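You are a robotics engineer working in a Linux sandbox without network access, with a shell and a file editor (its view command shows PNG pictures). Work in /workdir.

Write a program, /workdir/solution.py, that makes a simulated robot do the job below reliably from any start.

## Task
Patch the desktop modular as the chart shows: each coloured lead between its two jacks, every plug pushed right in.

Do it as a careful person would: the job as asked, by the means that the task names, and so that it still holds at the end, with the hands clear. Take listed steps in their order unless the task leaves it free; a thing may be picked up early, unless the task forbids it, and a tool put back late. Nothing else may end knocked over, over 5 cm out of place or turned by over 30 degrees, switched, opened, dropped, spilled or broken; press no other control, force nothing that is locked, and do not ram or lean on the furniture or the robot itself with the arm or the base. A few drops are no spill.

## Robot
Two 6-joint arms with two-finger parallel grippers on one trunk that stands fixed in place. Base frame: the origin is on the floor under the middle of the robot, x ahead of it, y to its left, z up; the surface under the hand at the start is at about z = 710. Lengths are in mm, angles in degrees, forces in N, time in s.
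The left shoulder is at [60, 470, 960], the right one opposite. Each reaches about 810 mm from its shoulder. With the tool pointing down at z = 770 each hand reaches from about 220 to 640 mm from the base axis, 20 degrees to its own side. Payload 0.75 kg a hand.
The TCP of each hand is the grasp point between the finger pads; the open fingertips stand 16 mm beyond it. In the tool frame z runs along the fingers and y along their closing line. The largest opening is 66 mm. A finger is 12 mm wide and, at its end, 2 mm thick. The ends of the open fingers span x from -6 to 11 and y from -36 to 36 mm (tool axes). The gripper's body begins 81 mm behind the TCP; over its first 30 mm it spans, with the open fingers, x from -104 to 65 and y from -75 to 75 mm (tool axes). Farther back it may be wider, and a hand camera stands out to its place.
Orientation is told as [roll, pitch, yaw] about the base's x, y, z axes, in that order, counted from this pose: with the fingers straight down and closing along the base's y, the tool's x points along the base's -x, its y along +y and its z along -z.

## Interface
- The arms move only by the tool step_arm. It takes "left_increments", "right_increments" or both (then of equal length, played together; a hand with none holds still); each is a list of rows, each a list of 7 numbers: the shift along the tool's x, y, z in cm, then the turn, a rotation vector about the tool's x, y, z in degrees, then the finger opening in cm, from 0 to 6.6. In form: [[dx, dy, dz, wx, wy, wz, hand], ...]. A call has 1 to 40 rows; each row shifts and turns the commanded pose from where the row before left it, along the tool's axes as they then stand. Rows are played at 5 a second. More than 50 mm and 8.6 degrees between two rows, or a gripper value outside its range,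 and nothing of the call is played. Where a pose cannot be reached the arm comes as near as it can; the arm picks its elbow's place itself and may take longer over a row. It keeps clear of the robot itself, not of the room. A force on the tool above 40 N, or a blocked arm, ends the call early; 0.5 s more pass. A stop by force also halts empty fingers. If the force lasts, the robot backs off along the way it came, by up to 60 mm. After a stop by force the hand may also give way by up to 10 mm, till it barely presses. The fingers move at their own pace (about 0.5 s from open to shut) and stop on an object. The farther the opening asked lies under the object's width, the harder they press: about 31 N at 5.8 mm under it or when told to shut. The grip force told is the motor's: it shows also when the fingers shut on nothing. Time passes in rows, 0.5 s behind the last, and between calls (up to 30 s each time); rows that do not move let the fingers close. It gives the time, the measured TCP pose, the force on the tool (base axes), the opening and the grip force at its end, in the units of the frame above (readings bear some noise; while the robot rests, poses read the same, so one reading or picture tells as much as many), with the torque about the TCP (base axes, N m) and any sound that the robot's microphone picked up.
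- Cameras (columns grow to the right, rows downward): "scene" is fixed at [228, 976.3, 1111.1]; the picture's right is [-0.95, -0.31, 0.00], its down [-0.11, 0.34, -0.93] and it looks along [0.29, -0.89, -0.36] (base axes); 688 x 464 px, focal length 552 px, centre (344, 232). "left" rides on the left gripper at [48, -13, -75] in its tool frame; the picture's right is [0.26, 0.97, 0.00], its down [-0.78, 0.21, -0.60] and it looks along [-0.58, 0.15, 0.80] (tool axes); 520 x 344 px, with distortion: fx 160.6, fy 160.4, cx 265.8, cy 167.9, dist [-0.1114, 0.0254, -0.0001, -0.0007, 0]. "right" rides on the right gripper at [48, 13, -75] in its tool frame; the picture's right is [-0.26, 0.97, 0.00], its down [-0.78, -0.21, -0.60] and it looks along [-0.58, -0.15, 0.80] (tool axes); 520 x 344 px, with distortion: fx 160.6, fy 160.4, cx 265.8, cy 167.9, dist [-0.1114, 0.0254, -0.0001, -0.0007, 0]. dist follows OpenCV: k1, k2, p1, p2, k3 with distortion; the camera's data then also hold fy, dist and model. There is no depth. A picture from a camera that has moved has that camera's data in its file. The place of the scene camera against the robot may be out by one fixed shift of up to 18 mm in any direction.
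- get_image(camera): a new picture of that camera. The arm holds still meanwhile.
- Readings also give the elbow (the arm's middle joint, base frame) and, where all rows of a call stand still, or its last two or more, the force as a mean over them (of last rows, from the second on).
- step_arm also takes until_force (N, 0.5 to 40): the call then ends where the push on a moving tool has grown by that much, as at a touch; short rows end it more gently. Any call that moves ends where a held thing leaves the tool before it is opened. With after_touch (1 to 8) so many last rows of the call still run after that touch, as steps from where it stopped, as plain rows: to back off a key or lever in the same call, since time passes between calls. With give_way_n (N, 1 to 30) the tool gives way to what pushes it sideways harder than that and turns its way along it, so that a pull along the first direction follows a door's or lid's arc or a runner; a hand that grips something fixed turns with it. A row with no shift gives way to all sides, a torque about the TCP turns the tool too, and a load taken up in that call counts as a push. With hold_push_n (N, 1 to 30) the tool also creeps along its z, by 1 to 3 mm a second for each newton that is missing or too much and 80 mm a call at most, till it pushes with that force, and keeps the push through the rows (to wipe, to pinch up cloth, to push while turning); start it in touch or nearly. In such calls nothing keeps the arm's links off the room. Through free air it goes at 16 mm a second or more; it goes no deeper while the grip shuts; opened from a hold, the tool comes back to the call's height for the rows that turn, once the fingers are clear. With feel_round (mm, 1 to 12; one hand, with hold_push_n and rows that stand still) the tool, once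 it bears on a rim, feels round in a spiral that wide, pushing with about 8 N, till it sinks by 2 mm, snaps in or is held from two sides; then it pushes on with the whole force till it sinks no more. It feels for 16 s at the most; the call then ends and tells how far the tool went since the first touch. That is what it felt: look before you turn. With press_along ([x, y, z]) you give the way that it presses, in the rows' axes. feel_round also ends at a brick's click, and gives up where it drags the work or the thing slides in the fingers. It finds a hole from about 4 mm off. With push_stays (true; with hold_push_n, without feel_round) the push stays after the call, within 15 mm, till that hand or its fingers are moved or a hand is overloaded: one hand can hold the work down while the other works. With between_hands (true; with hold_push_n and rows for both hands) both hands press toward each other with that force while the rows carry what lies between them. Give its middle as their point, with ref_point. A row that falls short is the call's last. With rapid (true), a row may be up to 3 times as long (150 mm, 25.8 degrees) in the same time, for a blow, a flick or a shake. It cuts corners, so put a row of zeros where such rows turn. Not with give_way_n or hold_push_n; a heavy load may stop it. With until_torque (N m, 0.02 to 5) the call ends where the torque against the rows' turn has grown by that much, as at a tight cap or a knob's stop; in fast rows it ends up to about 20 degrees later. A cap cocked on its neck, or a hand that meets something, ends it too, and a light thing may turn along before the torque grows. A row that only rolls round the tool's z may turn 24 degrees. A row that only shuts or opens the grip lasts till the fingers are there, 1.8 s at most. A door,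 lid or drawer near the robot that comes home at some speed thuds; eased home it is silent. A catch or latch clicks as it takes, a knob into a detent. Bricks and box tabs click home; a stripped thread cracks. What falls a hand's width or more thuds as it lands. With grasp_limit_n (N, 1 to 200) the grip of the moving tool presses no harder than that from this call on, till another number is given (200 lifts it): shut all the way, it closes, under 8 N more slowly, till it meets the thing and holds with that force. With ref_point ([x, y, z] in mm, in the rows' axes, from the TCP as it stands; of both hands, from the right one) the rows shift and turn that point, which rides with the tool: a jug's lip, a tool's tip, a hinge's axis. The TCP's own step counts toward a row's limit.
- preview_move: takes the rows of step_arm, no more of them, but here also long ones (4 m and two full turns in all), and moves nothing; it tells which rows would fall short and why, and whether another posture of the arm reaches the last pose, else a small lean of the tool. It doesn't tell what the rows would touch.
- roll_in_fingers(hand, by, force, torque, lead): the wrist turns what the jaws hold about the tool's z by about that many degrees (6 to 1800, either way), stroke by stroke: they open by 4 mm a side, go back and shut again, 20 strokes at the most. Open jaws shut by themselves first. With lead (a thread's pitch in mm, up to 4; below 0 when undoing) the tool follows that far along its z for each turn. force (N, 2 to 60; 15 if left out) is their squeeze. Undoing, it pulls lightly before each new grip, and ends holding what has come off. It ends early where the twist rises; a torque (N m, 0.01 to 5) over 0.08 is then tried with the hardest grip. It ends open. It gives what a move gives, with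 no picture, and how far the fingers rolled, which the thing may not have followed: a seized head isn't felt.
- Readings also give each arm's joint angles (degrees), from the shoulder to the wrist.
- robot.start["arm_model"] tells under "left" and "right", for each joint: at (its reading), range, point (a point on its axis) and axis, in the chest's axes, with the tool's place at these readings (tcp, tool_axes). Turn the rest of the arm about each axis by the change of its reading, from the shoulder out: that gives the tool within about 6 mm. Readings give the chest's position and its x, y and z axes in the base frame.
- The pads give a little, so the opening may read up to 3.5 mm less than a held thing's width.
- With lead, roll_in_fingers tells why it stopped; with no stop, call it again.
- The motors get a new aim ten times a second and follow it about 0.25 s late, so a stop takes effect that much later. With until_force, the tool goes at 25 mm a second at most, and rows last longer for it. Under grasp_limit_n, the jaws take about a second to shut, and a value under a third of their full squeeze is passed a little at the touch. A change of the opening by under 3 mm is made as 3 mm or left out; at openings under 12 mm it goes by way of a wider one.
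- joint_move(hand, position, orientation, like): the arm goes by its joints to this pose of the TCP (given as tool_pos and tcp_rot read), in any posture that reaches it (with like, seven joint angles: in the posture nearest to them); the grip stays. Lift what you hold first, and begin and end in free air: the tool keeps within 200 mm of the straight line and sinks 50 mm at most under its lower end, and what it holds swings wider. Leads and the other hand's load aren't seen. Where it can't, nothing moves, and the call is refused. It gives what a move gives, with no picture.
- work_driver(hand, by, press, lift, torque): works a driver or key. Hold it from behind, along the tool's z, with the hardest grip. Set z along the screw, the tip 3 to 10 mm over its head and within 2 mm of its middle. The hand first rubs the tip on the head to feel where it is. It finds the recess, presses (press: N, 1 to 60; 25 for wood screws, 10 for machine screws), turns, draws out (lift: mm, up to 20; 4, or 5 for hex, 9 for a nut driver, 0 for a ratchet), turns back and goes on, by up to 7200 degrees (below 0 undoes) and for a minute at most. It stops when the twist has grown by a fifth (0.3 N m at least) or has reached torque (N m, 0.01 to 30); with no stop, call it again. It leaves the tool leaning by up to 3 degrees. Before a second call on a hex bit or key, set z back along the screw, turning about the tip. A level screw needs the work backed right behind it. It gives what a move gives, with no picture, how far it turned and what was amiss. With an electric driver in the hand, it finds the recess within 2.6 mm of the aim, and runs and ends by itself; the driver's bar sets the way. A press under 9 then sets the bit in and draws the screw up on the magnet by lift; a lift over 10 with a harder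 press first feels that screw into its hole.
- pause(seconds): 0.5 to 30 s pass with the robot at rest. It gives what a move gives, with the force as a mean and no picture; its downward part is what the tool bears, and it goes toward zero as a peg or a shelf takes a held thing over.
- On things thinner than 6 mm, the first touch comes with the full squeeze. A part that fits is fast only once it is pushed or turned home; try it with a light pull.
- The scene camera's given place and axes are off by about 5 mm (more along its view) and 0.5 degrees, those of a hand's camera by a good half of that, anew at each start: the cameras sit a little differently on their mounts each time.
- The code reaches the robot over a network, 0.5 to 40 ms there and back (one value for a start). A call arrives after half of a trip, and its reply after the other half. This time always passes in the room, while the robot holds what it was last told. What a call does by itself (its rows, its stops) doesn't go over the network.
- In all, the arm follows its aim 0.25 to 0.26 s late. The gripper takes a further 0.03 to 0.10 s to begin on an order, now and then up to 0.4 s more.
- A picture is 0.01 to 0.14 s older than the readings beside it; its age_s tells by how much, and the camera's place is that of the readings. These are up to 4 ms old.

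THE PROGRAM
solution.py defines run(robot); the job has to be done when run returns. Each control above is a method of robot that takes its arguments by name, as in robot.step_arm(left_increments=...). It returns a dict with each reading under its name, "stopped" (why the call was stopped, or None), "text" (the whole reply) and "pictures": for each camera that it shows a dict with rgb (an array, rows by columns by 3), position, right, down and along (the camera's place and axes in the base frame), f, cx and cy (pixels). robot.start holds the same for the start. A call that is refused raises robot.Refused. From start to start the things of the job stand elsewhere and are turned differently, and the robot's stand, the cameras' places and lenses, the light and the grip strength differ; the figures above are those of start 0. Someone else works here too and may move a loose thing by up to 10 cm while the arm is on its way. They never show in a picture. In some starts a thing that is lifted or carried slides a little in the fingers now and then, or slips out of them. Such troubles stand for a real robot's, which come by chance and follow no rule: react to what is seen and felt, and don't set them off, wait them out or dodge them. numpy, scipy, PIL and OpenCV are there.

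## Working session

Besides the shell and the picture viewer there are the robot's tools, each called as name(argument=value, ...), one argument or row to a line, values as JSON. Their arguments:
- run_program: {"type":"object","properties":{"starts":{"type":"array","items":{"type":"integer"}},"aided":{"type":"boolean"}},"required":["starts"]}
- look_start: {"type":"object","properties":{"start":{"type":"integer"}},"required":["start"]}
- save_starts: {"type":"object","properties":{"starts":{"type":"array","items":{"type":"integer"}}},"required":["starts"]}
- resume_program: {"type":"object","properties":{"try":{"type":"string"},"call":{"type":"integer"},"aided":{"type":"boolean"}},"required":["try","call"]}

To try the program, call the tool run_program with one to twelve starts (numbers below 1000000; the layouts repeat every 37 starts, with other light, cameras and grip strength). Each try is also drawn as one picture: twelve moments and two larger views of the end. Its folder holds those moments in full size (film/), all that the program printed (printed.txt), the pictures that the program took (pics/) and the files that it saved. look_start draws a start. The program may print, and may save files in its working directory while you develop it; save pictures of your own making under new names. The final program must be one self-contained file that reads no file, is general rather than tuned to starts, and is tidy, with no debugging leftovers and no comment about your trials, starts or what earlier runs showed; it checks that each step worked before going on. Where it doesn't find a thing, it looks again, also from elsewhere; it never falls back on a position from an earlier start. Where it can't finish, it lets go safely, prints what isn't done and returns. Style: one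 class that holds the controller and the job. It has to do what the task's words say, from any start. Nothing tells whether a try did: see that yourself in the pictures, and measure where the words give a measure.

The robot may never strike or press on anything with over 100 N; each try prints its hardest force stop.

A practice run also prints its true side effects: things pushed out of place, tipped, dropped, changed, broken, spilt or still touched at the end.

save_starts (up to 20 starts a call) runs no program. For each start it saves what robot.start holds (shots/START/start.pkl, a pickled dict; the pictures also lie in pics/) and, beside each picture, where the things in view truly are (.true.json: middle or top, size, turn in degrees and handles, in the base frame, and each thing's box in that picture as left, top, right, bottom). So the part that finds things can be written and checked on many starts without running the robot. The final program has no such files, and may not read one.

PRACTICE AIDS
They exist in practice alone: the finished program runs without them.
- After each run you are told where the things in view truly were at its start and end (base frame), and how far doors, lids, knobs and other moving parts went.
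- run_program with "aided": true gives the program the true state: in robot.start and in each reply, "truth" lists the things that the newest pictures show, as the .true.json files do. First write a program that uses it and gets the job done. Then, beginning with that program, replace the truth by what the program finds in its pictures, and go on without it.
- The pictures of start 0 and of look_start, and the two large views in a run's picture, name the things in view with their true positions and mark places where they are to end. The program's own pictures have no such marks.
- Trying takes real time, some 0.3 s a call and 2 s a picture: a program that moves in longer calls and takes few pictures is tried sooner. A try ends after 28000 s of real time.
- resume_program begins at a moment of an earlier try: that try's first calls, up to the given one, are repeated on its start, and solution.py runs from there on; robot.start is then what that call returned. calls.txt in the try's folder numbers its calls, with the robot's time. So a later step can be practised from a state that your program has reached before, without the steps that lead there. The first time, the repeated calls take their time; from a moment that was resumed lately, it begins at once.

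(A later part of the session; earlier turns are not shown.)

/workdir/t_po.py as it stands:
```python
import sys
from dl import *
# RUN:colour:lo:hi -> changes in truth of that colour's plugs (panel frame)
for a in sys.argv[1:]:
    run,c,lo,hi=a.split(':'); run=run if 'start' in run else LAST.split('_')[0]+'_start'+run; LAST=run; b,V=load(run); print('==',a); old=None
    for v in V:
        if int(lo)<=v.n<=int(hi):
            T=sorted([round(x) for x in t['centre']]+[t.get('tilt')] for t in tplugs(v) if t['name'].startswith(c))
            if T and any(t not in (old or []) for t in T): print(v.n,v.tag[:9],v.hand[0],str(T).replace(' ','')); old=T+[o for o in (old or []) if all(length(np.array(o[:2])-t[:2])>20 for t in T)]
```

```bash
cd /workdir && for r in "179 112 135" "179 149 185" "179 483 500" "179 1206 1225" "183 1168 1190" "183 1311 1345" "178 366 375"; do set -- $r; awk -v a=$2 -v b=$3 '$1>=a && $1<=b' runs/035_start$1/log.txt | grep "slide\| T \|measure_hold" | cut -c1-170 | tail -5; echo; done; python3 t_po.py 035_start179:yellow:108:200 179:yellow:480:520 179:orange:1200:1230 183:green:1160:1350; grep calibrate runs/035_start179/log.txt runs/035_start183/log.txt | cut -c1-200
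```

```text
119  T [ 1.5 -0.2 -1. ]
122  T [-0.7  2.8 -0.5]
127  T [-0.8 -0.9 -0.5]
131  T [ 2.9  0.3 -1.4]
134  T [ 0.5  1.  -0.4]

171  T [ 5.6  0.7 -8. ]
173  slide 7 6:1(5.8,1.2) 6:3(5.6,0.7)
177  slide 12 7:1(5.6,-0.0) 7:5(5.7,0.1) 7~8(5.7,-0.3) 7~10(5.9,-0.8)
180  measure_hold open 11.8 -> hold([29.7 -0.5  0.1 -0.1 -0.3] p 0.75 m 0.67 e 0.85)
185  T [ 1.3  0.4 -0.3]

485  T [ 1.2  0.8 -1.1]
488  T [ 2.7 -0.3 -3.8]
490  slide 7 6:1(2.6,-0.0) 7:2(2.7,-0.5)
494  slide 12 7:1(2.9,-1.0) 7:6(2.9,-1.0) 7~9(2.7,-1.1) 7~12(2.2,-2.0)
498  measure_hold open 12.4 -> hold([35.7 -1.1 -0.5 -0.3 -1.1] p 0.76 m 0.92 e 0.81)

1208  T [ 1.4 -0.7 -0.7]
1212  T [ 1.1  0.6 -0.7]
1215  T [ 2.4  0.  -4.1]
1216  slide 7 7:1(3.3,3.0)
1221  slide 12 7:1(4.0,2.9) 7:4(4.2,2.8) 7:6(4.2,2.7) 7~8(4.1,2.7) 8~12(4.2,2.4)

1175  T [ 0.6 -0.4  0.8]
1179  T [-1.6  0.2  0.6]
1183  T [ 3.3 -2.2 -1.3]
1186  slide 7 6:1(4.0,-4.0) 7:2(4.0,-3.5) 7:4(4.5,-2.9)
1189  slide 12 7:1(4.7,-2.6) 7~9(4.8,-2.6) 7~12(4.7,-2.6)

1330  T [-0.3  1.7 -3.9]
1333  T [ 7.5 -0.8 -5.4]
1335  slide 7 6:1(9.0,-2.0) 6:2(8.9,-1.4)
1338  slide 12 5:1(8.7,-1.1) 6~7(9.0,-0.9) 6~10(9.1,-0.7)
1342  measure_hold open 11.9 -> hold([29.5 -3.  -0.2  0.5 -0.1] p 0.49 m 0.95 e 0.74)

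368  T [ 0.2 -2.  -6. ]
369  slide 7 12:1(-0.4,-2.6)
370  slide 12 8:-1(0.9,0.3)
373  measure_hold open 12.6 -> hold([45.   0.4  0.5  0.2  0.2] p 0.89 m 0.79 e 0.89)

== 035_start179:yellow:108:200
108 measure_h l [[606,379,899,89],[664,234,717,90]]
112 enter_jac l [[526,160,807,5],[681,230,717,90]]
146 measure_h l [[578,275,877,96],[702,271,718,85]]
149 enter_jac l [[524,160,809,9],[701,277,719,81]]
180 measure_h l [[573,269,880,98],[717,405,717,90]]
183 enter_jac l [[526,162,805,2],[664,321,717,89]]
== 179:yellow:480:520
483 enter_jac l [[484,162,807,5],[523,97,767,1]]
498 measure_h l [[518,276,882,95],[523,97,767,0]]
502 enter_jac l [[485,164,806,3],[523,97,767,0]]
513 deliver l [[486,160,772,3],[523,97,767,0]]
== 179:orange:1200:1230
1206 enter_jac r [[432,-86,803,5],[435,-23,768,1]]
1224 enter_jac r [[430,-83,807,6],[435,-23,767,1]]
== 183:green:1160:1350
1162 measure_h r [[369,-409,901,93],[542,-338,717,88]]
1168 enter_jac r [[392,-198,807,7],[545,-342,718,87]]
1193 measure_h r [[420,-315,876,96],[523,-354,718,83]]
1197 enter_jac r [[389,-199,804,4],[517,-359,718,82]]
1232 measure_h r [[364,-312,885,102],[518,-361,717,89]]
1237 enter_jac r [[393,-193,807,7],[529,-354,718,85]]
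1240 refind_pa r [[387,-137,905,61],[523,-356,718,83]]
1245 enter_jac r [[393,-192,806,11],[526,-353,718,82]]
1294 measure_h r [[428,-311,916,102],[614,-397,718,82]]
1300 enter_jac r [[391,-196,809,13],[541,-367,717,88]]
1342 measure_h r [[424,-307,880,102],[627,-335,718,82]]
runs/035_start179/log.txt:22  calibrate [483.8   5.1 741.5  -2.5] [ 0.   0.2  0.2  0.7 -2.6  3.6 -3.5 -0.4  2.1  0.1  0.2  0.1] 8 -> None
runs/035_start179/log.txt:42  calibrate [480.1   1.1 743.4  -3. ] [ 0.6  0.2  0.  -2.7 -0.5 -1.6  0.2 -1.8 -2.6 -0.1 -0.2 -0.2] 17 -> None
runs/035_start183/log.txt:22  calibrate [373.  -50.8 742.    0.4] [-0.   0.3 -0.1  3.3  0.7 -3.3 -0.2  0.4 -1.8 -0.1  0.1  0.1] 9 -> None
runs/035_start183/log.txt:42  calibrate [388.6 -41.3 743.9   1.7] [-0.4 -0.2  0.1  1.  -0.4  3.2 -1.2  0.8 -4.1 -0.2 -0.1 -0. ] 18 -> None
```

```bash
cd /workdir && ls && wc -l src/* && cat src/60_job*
```

```text
a.txt
b.txt
base.py
cal_006_start10.pkl
cal_006_start47.pkl
cam.py
common.py
dev10.py
dev_all.py
dev_cfg.py
dev_h1.py
dev_hoist.py
dev_many.py
dev_push.py
dev_state.py
dev_survey.py
dev_wrap.py
dev_x.py
dl.py
e10.py
e11.py
e11b.py
e11c.py
ed.py
exp1.py
exp2.py
exp3.py
exp4.py
exp5.py
exp6.py
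hole.pkl
job.py
kin.py
kin_.py
lg.py
lg.sh
lg2.sh
lg3.py
mk.sh
mkres.py
montage.py
pics
pinch.pkl
pnp.pkl
rings.py
runs
shots
solution.py
src
src_ctx10
src_ctx11
src_ctx3
src_ctx4
src_ctx5
src_ctx6
src_ctx7
src_ctx9
start0
t_a.py
t_bad.py
t_cab.py
t_cal.py
t_cal2.py
t_cal3.py
t_calls.py
t_ch.py
t_ch2.py
t_ch3.py
t_chart.py
t_col.py
t_cross.py
t_cue.py
t_det.py
t_dim.py
t_ent.py
t_f.py
t_fric.py
t_fric2.py
t_fric3.py
t_fric4.py
t_fric5.py
t_fric6.py
t_h2.py
t_hold.py
t_hold2.py
t_hole.py
t_hov.py
t_hov2.py
t_k.py
t_k2.py
t_k3.py
t_k4.py
t_lag.py
t_land.py
t_lev.py
t_lo.py
t_many.py
t_map.py
t_model.py
t_or.py
t_ord.py
t_pinch.py
t_plan.py
t_pnp.py
t_pnp2.py
t_po.py
t_push.py
t_recal.py
t_reg.py
t_reg2.py
t_rep.py
t_ring.py
t_roll.py
t_seen.py
t_show.py
t_snap.py
t_st.py
t_stiff.py
t_sw.py
t_tau.py
t_teth.py
t_time.py
t_tint.py
t_tint2.py
t_tint3.py
t_tr.py
t_v.py
t_w.py
t_worst.py
t_z.py
v
v.png
   313 src/10_head.py
   182 src/20_vision.py
   566 src/30_class.py
   205 src/40_plugs.py
   285 src/50_plan.py
   570 src/60_job.py
  2121 total

    # ---- Handling plugs

    def travel_to_any(self, hand, postures):
        self.park(OTHER[hand])
        now = self.joints(hand)
        return any(self.travel(hand, posture) for posture in sorted(postures, key=lambda q: np.abs(q - now).sum()))

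    def has_barrel(self, hand):
        return 10.5 < self.opening(hand) < 15.5

    def close_on(self, hand, centre, axis, fussy):
        """Shut the fingers on a plug and note how it lies in them; gives the width of what they met.

        They open again if that isn't a barrel or, when fussy, if they seem to pinch a cable with it.
        """
        self.set_grip(hand, 0.0, rest=4)
        width = self.opening(hand)
        if 11.2 < width < 13.0 or self.has_barrel(hand) and not fussy:
            tcp, axes = self.pose(hand)
            self.held[hand] = hold_at((centre - tcp) @ axes, axis @ axes)
        else:
            self.let_go(hand)
        return width

    def let_go(self, hand):
        self.set_grip(hand, PLUG_OPENING, rest=3)
        self.held[hand] = None
        self.snagged.discard(hand)

    def view_in_colour(self, hand, colour):
        view = self.picture(hand)
        self.add_cues(view, colour)
        return view

    def measure_hold(self, hand, colour):
        self.held[hand] = self.fit_hold(self.view_in_colour(hand, colour), self.held[hand])
        return self.held[hand]

    def inspect_hold(self, hand, colour):
        """Take the held plug to where it is seen well, if its lead allows, and measure anew how it lies in the fingers."""
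        for postures in itertools.islice(self.showing_postures(hand, colour), 3):
            if self.has_barrel(hand) and self.travel_to_any(hand, postures):
                self.measure_hold(hand, colour)
                break

    def holds_well(self, hand):
        return self.has_barrel(hand) and is_firm(self.held[hand])

    def take_loose(self, grasp, colour):
        """Pick a plug off the desk or the panel."""
        hand, plug, tilt = grasp.hand, grasp.plug, grasp.hold.values[0]
        self.grip[hand] = PLUG_OPENING
        if not self.travel_to_any(hand, grasp.postures):
            return False
        plug = self.fit_lying([self.view_in_colour(hand, colour)], plug.values, (5, 5, 0, 4, 0))
        if plug.score < 0.8 or length(plug.centre - grasp.plug.centre) > 14:
            return False
        hold, axes, positions = self.desk_way(plug, tilt, *grasp.lean)
        aim = positions[-1] + axes @ hold.pad
        if self.guide(hand, hold.pad, aim + 18 * UP, self.wrist_for(hand, hold.pad, aim, axes), 2.0):
            if (self.guide(hand, hold.pad, aim + 8 * UP, tolerance=2.0)
                    and self.lower(hand, hold.pad, aim, (-1, 2, 4), 2.2) > -6):
                if grasp.lean[0]:
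                    self.set_grip(hand, 17.0)
                    self.lower(hand, hold.pad, self.point_of(hand, hold.pad), (5,), 0)
                self.close_on(hand, plug.centre, plug.axis, fussy=self.misses_at(plug) < 2)
        self.shift(hand, 60 * UP, stride=12, rest=2)
        if not (self.held[hand] and self.has_barrel(hand)):
            return False
        hold = self.measure_hold(hand, colour)
        if not (is_firm(hold) and hold.metal > 0.55 and abs(hold.values[0] - tilt) < 6):
            self.inspect_hold(hand, colour)
        return self.has_barrel(hand) and self.held[hand].paint > 0.2

    def arrive_at(self, hand, jack, step):
        """Come before a jack by a step that ends in a picture. Gives that picture and the jack's mouth, or twice None.

        If the picture doesn't show the jack where it should be, the modular is looked for anew.
        """
        view = step()
        mouth = view and self.sight_jack(view, jack)
        if view and mouth is None:
            self.shift(hand, 55 * UP)
            view = step() if self.refind_panel(hand) else None
            mouth = view and self.sight_jack(view, jack)
        return view, self.jack_place(jack) if view and mouth is None else mouth

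    def face_standing(self, grasp):
        """Bring the open fingers before a plug that stands in a jack. Gives a picture from there, or None."""
        hand, pad, axes = grasp.hand, grasp.hold.pad, grasp.axes
        aim = self.standing_centre(grasp.jack) - GRIP_AT * UP
        before = aim + 22 * UP - 22 * unit(axes[:, 2] * [1, 1, 0])
        self.grip[hand] = PLUG_OPENING
        if not self.travel_to_any(hand, grasp.postures):
            return None
        if self.guide(hand, pad, before, self.wrist_for(hand, pad, aim, axes), 3):
            return self.picture(hand)
        self.shift(hand, 45 * UP)
        return None

    def sweep(self, hand, mouth, way):
        """Draw the fingertips over the panel on both sides of a plug, to pull out a cable that lies under its collar."""
        start = mouth - 15 * way
        if self.guide(hand, FINGERTIP, start + 18 * UP, tolerance=2.0):
            self.set_grip(hand, 20.0)
            if way @ self.pose(hand)[1][:, 2] < 0:
                self.go(hand, [placed(hand, self.joints(hand), start + reach * way - 5 * UP, FINGERTIP, 0.1)
                               for reach in (0, 15, 38)], stride=4)
            elif self.guide(hand, FINGERTIP, start + 6 * UP):
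                self.skim(hand, start + np.clip(self.touch(hand, FINGERTIP, start)[2] - start[2], -3, 1.5) * UP, way, 34)
            self.creep(hand, FINGERTIP, self.point_of(hand, FINGERTIP) + 22 * UP)
            self.set_grip(hand, PLUG_OPENING)

    def skim(self, hand, start, way, distance):
        """Push the fingertips forward just above a surface. They would dig in if they touched it, so they go in short steps."""
        for _ in range(10):
            offset = self.point_of(hand, FINGERTIP) - start
            reach = offset @ way + 6 * (offset[2] > 0.4)
            if offset @ way > distance or not self.creep(hand, FINGERTIP, start + reach * way + 1.7 * UP, stride=4):
                break

    def note_depth(self, view, jack, mouth):
        """Keep what a near picture shows of the plug in a jack, and tell how clearly it shows it."""
        depth, clearness = self.measure_standing(view, jack, mouth)
        if clearness > 0.5:
            self.depths[jack] = min(depth, HOME)
            self.seen_home[jack] = (self.seen_home[jack] + (clearness > 0.8)) * (depth > HOME - 1.7)
        if jack in self.seated and clearness > CLEAR and depth < HOME - 2.7:
            self.seated.remove(jack)
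            self.setbacks["push", jack] += 1
        return clearness

    def grip_standing(self, grasp, fussy):
        """Close the fingers on a plug that stands in a jack. Gives the place of the jack's mouth, or None.

        A plug that is repeatedly neither seen nor felt is no longer taken to be there.
        """
        hand, jack, hold = grasp.hand, grasp.jack, grasp.hold
        view, mouth = self.arrive_at(hand, jack, lambda: self.face_standing(grasp))
        if view is None:
            return None
        clearness = self.note_depth(view, jack, mouth)
        centre = mouth + (PLUG_TIP - self.depth_in(jack)) * UP
        aim = centre - GRIP_AT * UP
        outward = unit(-grasp.axes[:, 2] * [1, 1, 0])
        if grasp.sweep:
            self.sweep(hand, mouth, -grasp.sweep * outward)
        doubt = int(clearness < 0.3)
        if self.guide(hand, hold.pad, aim + 3 * UP + 18 * outward, tolerance=2.5) and self.guide(hand, hold.pad, aim):
            width = self.close_on(hand, centre, -UP, fussy and self.setbacks["pinched", jack] < 2)
            if self.held[hand]:
                self.missed[jack] = 0
                return np.array([*self.point_of(hand, self.held[hand].pad)[:2], mouth[2]])
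            self.setbacks["pinched", jack] += width > 11
            self.depths[jack] = min(self.depths[jack] + 9 * (width < 11), HOME)
            doubt = (doubt + 1) * (width < 4.5)
        self.withdraw(hand)
        self.missed[jack] += doubt
        if self.missed[jack] >= 3:
            self.last_seen[self.standing[jack]] = [self.jack_place(jack)]
            self.forget(jack)
        return None

    def forget(self, jack):
        del self.standing[jack]
        self.seated.discard(jack)
        self.missed[jack] = self.seen_home[jack] = self.setbacks["pinched", jack] = 0

    def withdraw(self, hand, jack=None):
        """Let go of a plug in a jack and back away from it. One that has snapped home is looked at, as it may spring back."""
        self.relax(hand)
        self.let_go(hand)
        view = jack in self.seated and self.picture(hand)
        mouth = self.sight_jack(view, jack) if view else None
        if mouth is not None:
            self.note_depth(view, jack, mouth)
        self.shift(hand, -33 * self.pose(hand)[1][:, 2] + 5 * UP, 45 * UP, stride=12)

    def tip_of(self, hand):
        return self.held[hand].centre + PLUG_TIP * self.held[hand].axis

    def heard(self, word):
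        return any(word in sound for sound in self.sounds)

    def slide(self, hand, mouth, depth, limit):
        """Move the held plug along its jack to a depth or until it snaps home, with a limited force.

        The pads are kept on the jack's axis, or the plug would cant; where it sticks, it is rocked.
        Gives the depth reached, or minus infinity if the plug turns out not to be in the jack.
        """
        hold, axes, idle = self.held[hand], self.pose(hand)[1], self.lag(hand)
        along = (hold.pad - hold.centre) @ hold.axis
        pad = hold.centre + along * hold.axis
        axes = swing(axes @ (hold.axis * [1, 0, 1]), -UP) @ axes
        level = mouth + (PLUG_TIP - along) * UP
        astray = (self.point_of(hand, pad) - level) * [1, 1, 0]
        sunk = (level - self.point_of(hand, pad))[2]
        way, push, tried, stuck = np.sign(depth - sunk), 0.0, 0.0, False
        self.sounds, self.hardest_push = [], 0.0
        for _ in range(22):
            if way * (depth - sunk) < 0 or stuck and min(push, tried + 2.5) > limit or self.heard("snap"):
                break
            axes = axes @ about_z(turn_vector(axes.T @ self.pose(hand)[1])[2])
            target = level - (sunk + way * (1 if stuck else 3)) * UP + astray * np.clip((13 - sunk) / 6, 0, 1)
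            goal = posed(hand, self.joints(hand), target - axes @ pad, axes)
            push = tried = min(push + (2.5 if stuck else 1.0), limit + 2.5)
            self.hardest_push = max(self.hardest_push, push)
            sides = ROCKING if stuck and push > 7 and sunk > 4.5 else []
            went = self.play(hand, [self.pushing_aim(hand, pad, goal, idle, way * push, side) for side in [*sides, 0 * UP]])
            now = self.point_of(hand, pad)
            stuck, sunk = way * ((level - now)[2] - sunk) < 1.2, (level - now)[2]
            if not went:
                break
            if way > 0 and length((now - target)[:2]) > 5 and not self.heard("snap"):
                return -np.inf
            missing = (goal - self.joints(hand))[1] / -lead_per_newton(hand, goal, pad)[1, 2]
            push = max(push + way * missing, push if stuck else 0)
        return sunk

    def is_caught(self, hand):
        """Whether the held plug resists a light push to either side, as it does with its tip in a jack."""
        pad, joints, idle = self.held[hand].pad, self.joints(hand), self.lag(hand)
        side = unit(self.pose(hand)[1][:, 1] * [1, 1, 0])
        give = (tool_point(hand, joints + lead_per_newton(hand, joints, pad) @ side, pad) - self.point_of(hand, pad)) @ side
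        push, places = np.clip(11 / give, 1.5, 4), []
        for sense in (1, -1):
            self.play(hand, [self.pushing_aim(hand, pad, joints, idle, 0.0, sense * push * side)])
            places.append(self.point_of(hand, pad))
        self.play(hand, [self.pushing_aim(hand, pad, joints, idle, 0.0)])
        return (places[0] - places[1]) @ side < 2.8 + 0.3 * push * give

    def take_standing(self, grasp):
        """Draw a plug out of the jack in which it stands."""
        hand, jack = grasp.hand, grasp.jack
        mouth = self.grip_standing(grasp, fussy=True)
        if mouth is None:
            return False
        depth = self.slide(hand, mouth, 4, min(18 + 3 * self.setbacks["pull", jack], 26))
        if 4 < depth < 10:
            self.relax(hand)
            depth = self.slide(hand, mouth, 4, 26)
        if depth > 4:
            self.setbacks["pull", jack] += 1
            self.depths[jack] = (self.depths[jack] + depth) / 2
            self.withdraw(hand)
            return False
        self.forget(jack)
        self.shift(hand, 55 * UP, stride=10)
        return self.has_barrel(hand)

    def hoist(self, hand, colour):
        """Lift the held plug until its lead hangs free, and set the other end down where it is easy to take."""
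        wanted, now = self.landing_place(hand, colour), self.joints(hand)
        stray = self.last_seen[colour][0] - self.landed[colour] if colour in self.landed and self.last_seen[colour] else 0 * UP
        place = wanted - np.clip(stray / 2, -45, 45) * [1, 0.5, 0] * (length(stray) < 220)
        postures = next(filter(None, (inverse(hand, place + [-40, 0, 300], hold_axes(direction(yaw * SIDE[hand], 0.0), UP, 50))
                                      for yaw in (0, -15, 15, -30, 30))), None)
        if postures:
            middle = min(postures, key=lambda q: np.abs(q - now).sum())
            top, *way = [placed(hand, middle, place + offset * [1, SIDE[hand], 1]) for offset in HOIST_WAY]
            if self.travel(hand, top):
                self.play(hand, [self.command[hand]], rest=8)
                self.go(hand, way, stride=15, rest=2)
                self.last_seen[colour], self.landed[colour], self.failed_picks[colour] = [wanted], place, []
< truncated lines 407-414 >
...roach(hand, jack, self.held[hand], self.other_ends(self.in_work))
            if not (approach and self.travel_to_any(hand, approach.postures) and self.has_barrel(hand)):
                return None
            self.setbacks[approach.mark] += 0.5
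            wrist = self.wrist_for(hand, tip, place - 3 * UP, approach.axes)
        if self.guide(hand, tip, place + 22 * UP, wrist, 2.5):
            return self.picture(hand)
        self.shift(hand, 40 * UP)
        return None

    def enter_jack(self, hand, jack):
        """Bring the held plug's tip into a jack. Gives the place of the jack's mouth and the depth, or None."""
        view, mouth = self.arrive_at(hand, jack, lambda: self.hover(hand, jack))
        if view is None:
            return None
        if self.setbacks[hand, jack] >= 2 or self.setbacks["push", jack]:
            self.clear_mouth(hand, mouth, 18 if self.setbacks["push", jack] else 11)
        entry = self.find_hole(hand, mouth)
        if not entry:
            self.shift(hand, 55 * UP, stride=10)
        return entry

    def clear_mouth(self, hand, mouth, radius):
        """Push any cable away from a jack by circling it with the tip of the held plug, just above the panel."""
        tip, start = self.tip_of(hand), heading(self.pose(hand)[1][:, 2]) + 90
        rim = mouth + 5 * direction(start, 0.0)
        if self.guide(hand, tip, rim + 8 * UP):
            level = np.clip(self.touch(hand, tip, rim)[2] - mouth[2], -2, 1) + 1.5
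            self.creep(hand, tip, rim + level * UP)
            for outward in direction(start + np.arange(0, 361, 60), 0.0):
                spots = [mouth + level * UP + share * radius * outward for share in (1, 0.75, 0.5)]
                rooms = [min(self.clearance(hand, placed(hand, self.joints(hand), spot + 10 * UP, tip)), 1) for spot in spots]
                self.creep(hand, tip, spots[int(np.argmax(rooms))], stride=5)
            self.creep(hand, tip, self.point_of(hand, tip) + 10 * UP)

    def touch(self, hand, point, spot):
        """Lower a point of the tool to a spot and press lightly straight down; gives where it gets to."""
        goals = [placed(hand, self.joints(hand), spot - depth * UP, point, 0.05) for depth in (-2, 0, 1.5)]
        self.play(hand, [self.pushing_aim(hand, point, goal, self.lag(hand), push) for goal, push in zip(goals, (0, 0, 2.5))], 1)
        return self.point_of(hand, point)

    def next_probe(self, hand, mouth, touches):
        """Where the hole most likely catches the held plug's tip, after some touches that missed it.

        The tip's place is least sure along the camera's line of sight; the level of the touches tells of that error.
        """
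        def catch(distance):
            return 0.92 * np.exp(-(distance / 1.8) ** 4)

        sight = self.pose(hand)[1] @ (self.tip_of(hand) - camera_place(hand))
        offsets = level_grid((-8, -6), (11.1, 6.1), 0, 0.5).reshape(-1, 3)
        spots = mouth + offsets @ about_z(heading(sight)).T
        ahead = np.clip(-0.5 * (np.median([touch[2] for touch in touches]) - mouth[2]), -1.5, 2.5) if touches else 0.0
        odds = sum(share * np.exp(-0.5 * length((offsets[:, :2] - (middle + ahead, 0)) / spread) ** 2) / np.prod(spread)
                   for share, middle, spread in ((0.7, 0.9, (1.4, 0.9)), (0.3, 2.0, (3.8, 1.7))))
        for touch in touches:
            odds = odds * (1 - catch(length((spots - touch)[:, :2])))
        return spots[np.argmax(catch(length(spots[:, None] - spots)) @ odds)]

    def find_hole(self, hand, mouth):
        """Touch the panel around a jack's mouth until the held plug goes in.

        Gives the mouth, at the level where the panel was felt, and the plug's depth; or None.
        """
        tip = self.tip_of(hand)
        touches, levels, drift = [], [], np.zeros(3)
        for _ in range(8):
            level = np.median(levels or mouth[2])
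            spot = np.array([*(self.next_probe(hand, mouth, touches) - drift)[:2], level])
            if not (self.has_barrel(hand) and self.guide(hand, tip, spot + 4.5 * UP, tolerance=1.3)):
                break
            touch = self.touch(hand, tip, spot)
            if touch[2] < level - (0.9 if levels else 1.6):
                felt = np.array([*mouth[:2], min(level, mouth[2] + 2.5)])
                depth = self.slide(hand, felt, 7, 3)
                if depth > (3.5 if levels else 5.5):
                    depth = self.slide(hand, felt, STANDING, 10)
                    return (felt, depth) if depth > 9 else None
                if depth < -10:
                    break
            touches.append(touch)
            levels.append(np.clip(touch[2], mouth[2] - 6, mouth[2] + 10))
            drift = 0.5 * (drift + (touch - spot) * [1, 1, 0])
            self.creep(hand, tip, np.array([*touch[:2], max(level, touch[2]) + 8]), stride=5)
        return None

    def bear_down(self, hand):
        """Press the held plug firmly and rock it, to squeeze out a cable that its collar's rim has caught."""
        pad, joints, idle = self.held[hand].pad, self.joints(hand), self.lag(hand)
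        loads = [(6, 0 * UP), (12, 0 * UP), *((18, side) for side in ROCKING), (9, 0 * UP)]
        self.play(hand, [self.pushing_aim(hand, pad, joints, idle, *load) for load in loads])
        self.relax(hand)

    def push_home(self, hand, jack, mouth):
        """Push the held plug home. Gives the depth that it then has, or None if it isn't in the jack at all.

        It is home when it is heard to snap, or when it has been seen home before each of two pushes.
        """
        self.slide(hand, mouth, HOME + 7, min(22 + 3 * self.setbacks["push", jack], 27))
        self.relax(hand)
        if self.heard("snap"):
            self.bear_down(hand)
        depth = (mouth - self.point_of(hand, self.tip_of(hand)))[2]
        caught = self.heard("snap") or jack in self.seated or self.is_caught(hand)
        if self.heard("snap") or jack in self.seated or caught and self.seen_home[jack] >= 2:
            self.seated.add(jack)
            return HOME
        self.setbacks["push", jack] += 1
        return min(depth, HOME - 3) if caught else None

    def insert(self, hand, jack, colour):
        """Put the held plug into a jack so far that it stands, or home if the lead's other end is seen to be in place."""
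        entry = self.enter_jack(hand, jack)
        if entry:
            mouth, depth = entry
            others = self.jacks_with(colour)
            complete = {jack, *others} == set(self.wiring[colour])
            if complete and (others[0] in self.seated or self.shows_plug(self.picture(hand), others[0])):
                depth = self.push_home(hand, jack, mouth)
            else:
                if complete:
                    depth = self.slide(hand, mouth, 19, 10)
                    self.relax(hand)
                depth = depth if depth > 0 and self.is_caught(hand) else None
            if depth:
                self.standing[jack], self.depths[jack] = colour, depth
                self.withdraw(hand, jack)
                return True
            self.shift(hand, 80 * UP, stride=8)
        self.setbacks[hand, jack] += 1
        return False

    def deliver(self, hand, colour, jack, source):
        """Put the held plug into a jack or, failing that, into any other. Gives the jack that took it, or None."""
        for attempt in range(4):
            if hand in self.snagged:
                jack = source
            elif attempt > 1:
                jack = next(iter(self.spare_jacks(hand, colour, source)), None)
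            if not (jack and self.holds_well(hand)):
                break
            if self.insert(hand, jack, colour):
                return jack
            self.inspect_hold(hand, colour)
        return None

    def lay_down(self, hand, colour):
        """Lay the held plug on the desk where it is easy to take again, or else right below, and open the fingers."""
        hold = self.held[hand]
        for place in itertools.islice(self.resting_places(hand, colour), 4) if self.opening(hand) > 3 else ():
            if self.travel_to_any(hand, place.postures):
                wrist = self.wrist_for(hand, hold.centre, place.centre, place.axes)
                self.guide(hand, hold.centre, place.centre + 22 * UP, wrist, 3)
                self.lower(hand, hold.centre, place.centre, range(-16, 5, 4), 2.5)
                break
        for _ in range(4 * (self.opening(hand) > 3)):
            room = self.clearance(hand, self.joints(hand))
            if room > 12:
                self.shift(hand, (7 - room) * UP)
        self.last_seen[colour] = [self.point_of(hand, hold.centre)] + self.last_seen.get(colour, [])
        self.let_go(hand)
        self.shift(hand, 60 * UP)

    def push_again(self, grasp):
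        """Take hold of a plug that stands in its jack and push it; tell whether it could be gripped."""
        hand, jack = grasp.hand, grasp.jack
        mouth = self.grip_standing(grasp, fussy=False)
        if mouth is not None:
            self.depths[jack] = self.push_home(hand, jack, mouth) or self.depths[jack]
            self.withdraw(hand, jack)
        return mouth is not None

    def move_plug(self, move, colour):
        """Carry out a move, and tell whether it went as planned. A plug that won't go home is now and then put in afresh."""
        grasp, hand = move.grasp, move.grasp.hand
        afresh = bool(grasp.jack) and grasp.jack == move.jack and not move.hoist
        if afresh and not self.is_hopeless(move.jack):
            return self.push_again(grasp) and move.jack in self.seated
        self.setbacks["hoist", colour] += bool(grasp.jack) and move.hoist
        taken = self.take_standing(grasp) if grasp.jack else self.take_loose(grasp, colour)
        self.setbacks["push", move.jack] += afresh and not taken
        if grasp.plug and taken:
            self.last_seen[colour] = [place for place in self.last_seen[colour] if length(place - grasp.plug.centre) > 1]
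        if taken and move.hoist:
            self.hoist(hand, colour)
        elif taken and grasp.jack and (afresh or self.hardest_push > 10):
            self.inspect_hold(hand, colour)
        jack = taken and move.jack and self.deliver(hand, colour, move.jack, grasp.jack)
        if jack:
            self.last_seen[colour] = [self.dragged(place, jack) for place in self.last_seen.get(colour, [])]
        elif grasp.plug and not taken:
            self.failed_picks[colour].append(grasp.plug.centre)
        if self.held[hand]:
            self.lay_down(hand, colour)
        return taken and jack == move.jack

    # ---- The job

    def is_patched(self, colour):
        return self.seated.issuperset(self.wiring[colour])

    def patch_lead(self, colour):
        self.in_work = colour
        for _ in range(12):
            move = None if self.is_patched(colour) else self.plan_move(colour)
            if move is None:
                break
            if not self.move_plug(move, colour):
                self.setbacks[move.grasp.mark] += 1
        if len(self.jacks_with(colour)) == 2:
            self.last_seen[colour] = []

    def hindrance(self, first, second):
        """How much one lead, once patched, is in the way of patching another.

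        The hands come from the front, and a plug waits best in the front corner on its lead's side.
        """
        places = self.last_seen.get(second, [])[:1]
        corners = [(0 if self.to_panel(place)[1] > 0 else 5, 2) for place in places]
        return sum(1.5 * (jack in corners) + sum(abs(jack[0] - column) < 2 and jack[1] > row for column, row in self.wiring[second])
                   for jack in self.wiring[first])

    def lead_order(self):
        """The leads that are not patched yet, in the order in which they hinder each other least."""
        return min(itertools.permutations(colour for colour in self.wiring if not self.is_patched(colour)),
                   key=lambda order: sum(self.hindrance(*pair) for pair in itertools.combinations(order, 2)))

    def inspect(self):
        """Look over the finished patch, and check any plug that seems to stand high.

        If a cable was caught or a plug was heard to pop out, that goes for every plug that isn't seen to be home.
        """
        unseen, high = set(self.seated), set()
        for eye, hand in itertools.product(((-170, 110, 150), (-60, 260, 170), (-170, 20, 170)), HANDS):
            side = np.array([1, SIDE[hand], 1])
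            view = unseen and self.look(hand, self.from_panel(side * eye), self.from_panel(side * [0, 90, 0]))
            for jack in list(unseen) if view else ():
                mouth = self.sight_jack(view, jack)
                depth, clearness = (0, 0) if mouth is None else self.measure_standing(view, jack, mouth)
                if clearness > 0.55 and depth > HOME - 2.5:
                    unseen.remove(jack)
                elif clearness > 0.55 and depth < HOME - 4:
                    high.add(jack)
        for jack in unseen if self.disturbed else unseen & high:
            self.check_closely(jack)
        self.disturbed = False

    def check_closely(self, jack):
        """Look at a seated plug from near. If no picture tells whether it is home, take hold of it and push it."""
        grasps = sorted(self.jack_grasps(jack), key=lambda grasp: -grasp.merit)
        for grasp in grasps[:3]:
            view, mouth = self.arrive_at(grasp.hand, jack, functools.partial(self.face_standing, grasp))
            if view:
                self.shift(grasp.hand, 55 * UP)
                if self.note_depth(view, jack, mouth) > CLEAR:
                    return
        for grasp in grasps[:4]:
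            if jack not in self.seated or self.push_again(grasp):
                return

    def is_done(self):
        return bool(self.wiring) and all(map(self.is_patched, self.wiring))

    def patch(self):
        for hand in HANDS:
            self.renew_command(hand)
        for hand in HANDS:
            self.calibrate(hand)
        self.wiring = self.read_chart()
        self.survey()
        for _ in range(5):
            for colour in self.lead_order():
                self.patch_lead(colour)
            if self.is_done():
                self.inspect()
            if self.is_done():
                break

    def finish(self):
        """Let go of anything, take the hands clear and tell what is left to do."""
        for hand in HANDS:
            if self.held[hand]:
                self.lay_down(hand, self.in_work)
            self.park(hand)
        if self.is_done():
            print("All leads are patched.")
        else:
            print("Not patched:", ", ".join(self.lead_order()) or "all leads")


def run(robot):
    patcher = Patcher(robot)
    try:
        patcher.patch()
    except GiveUp as reason:
        print("Stopped because", reason)
    finally:
        patcher.finish()
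```

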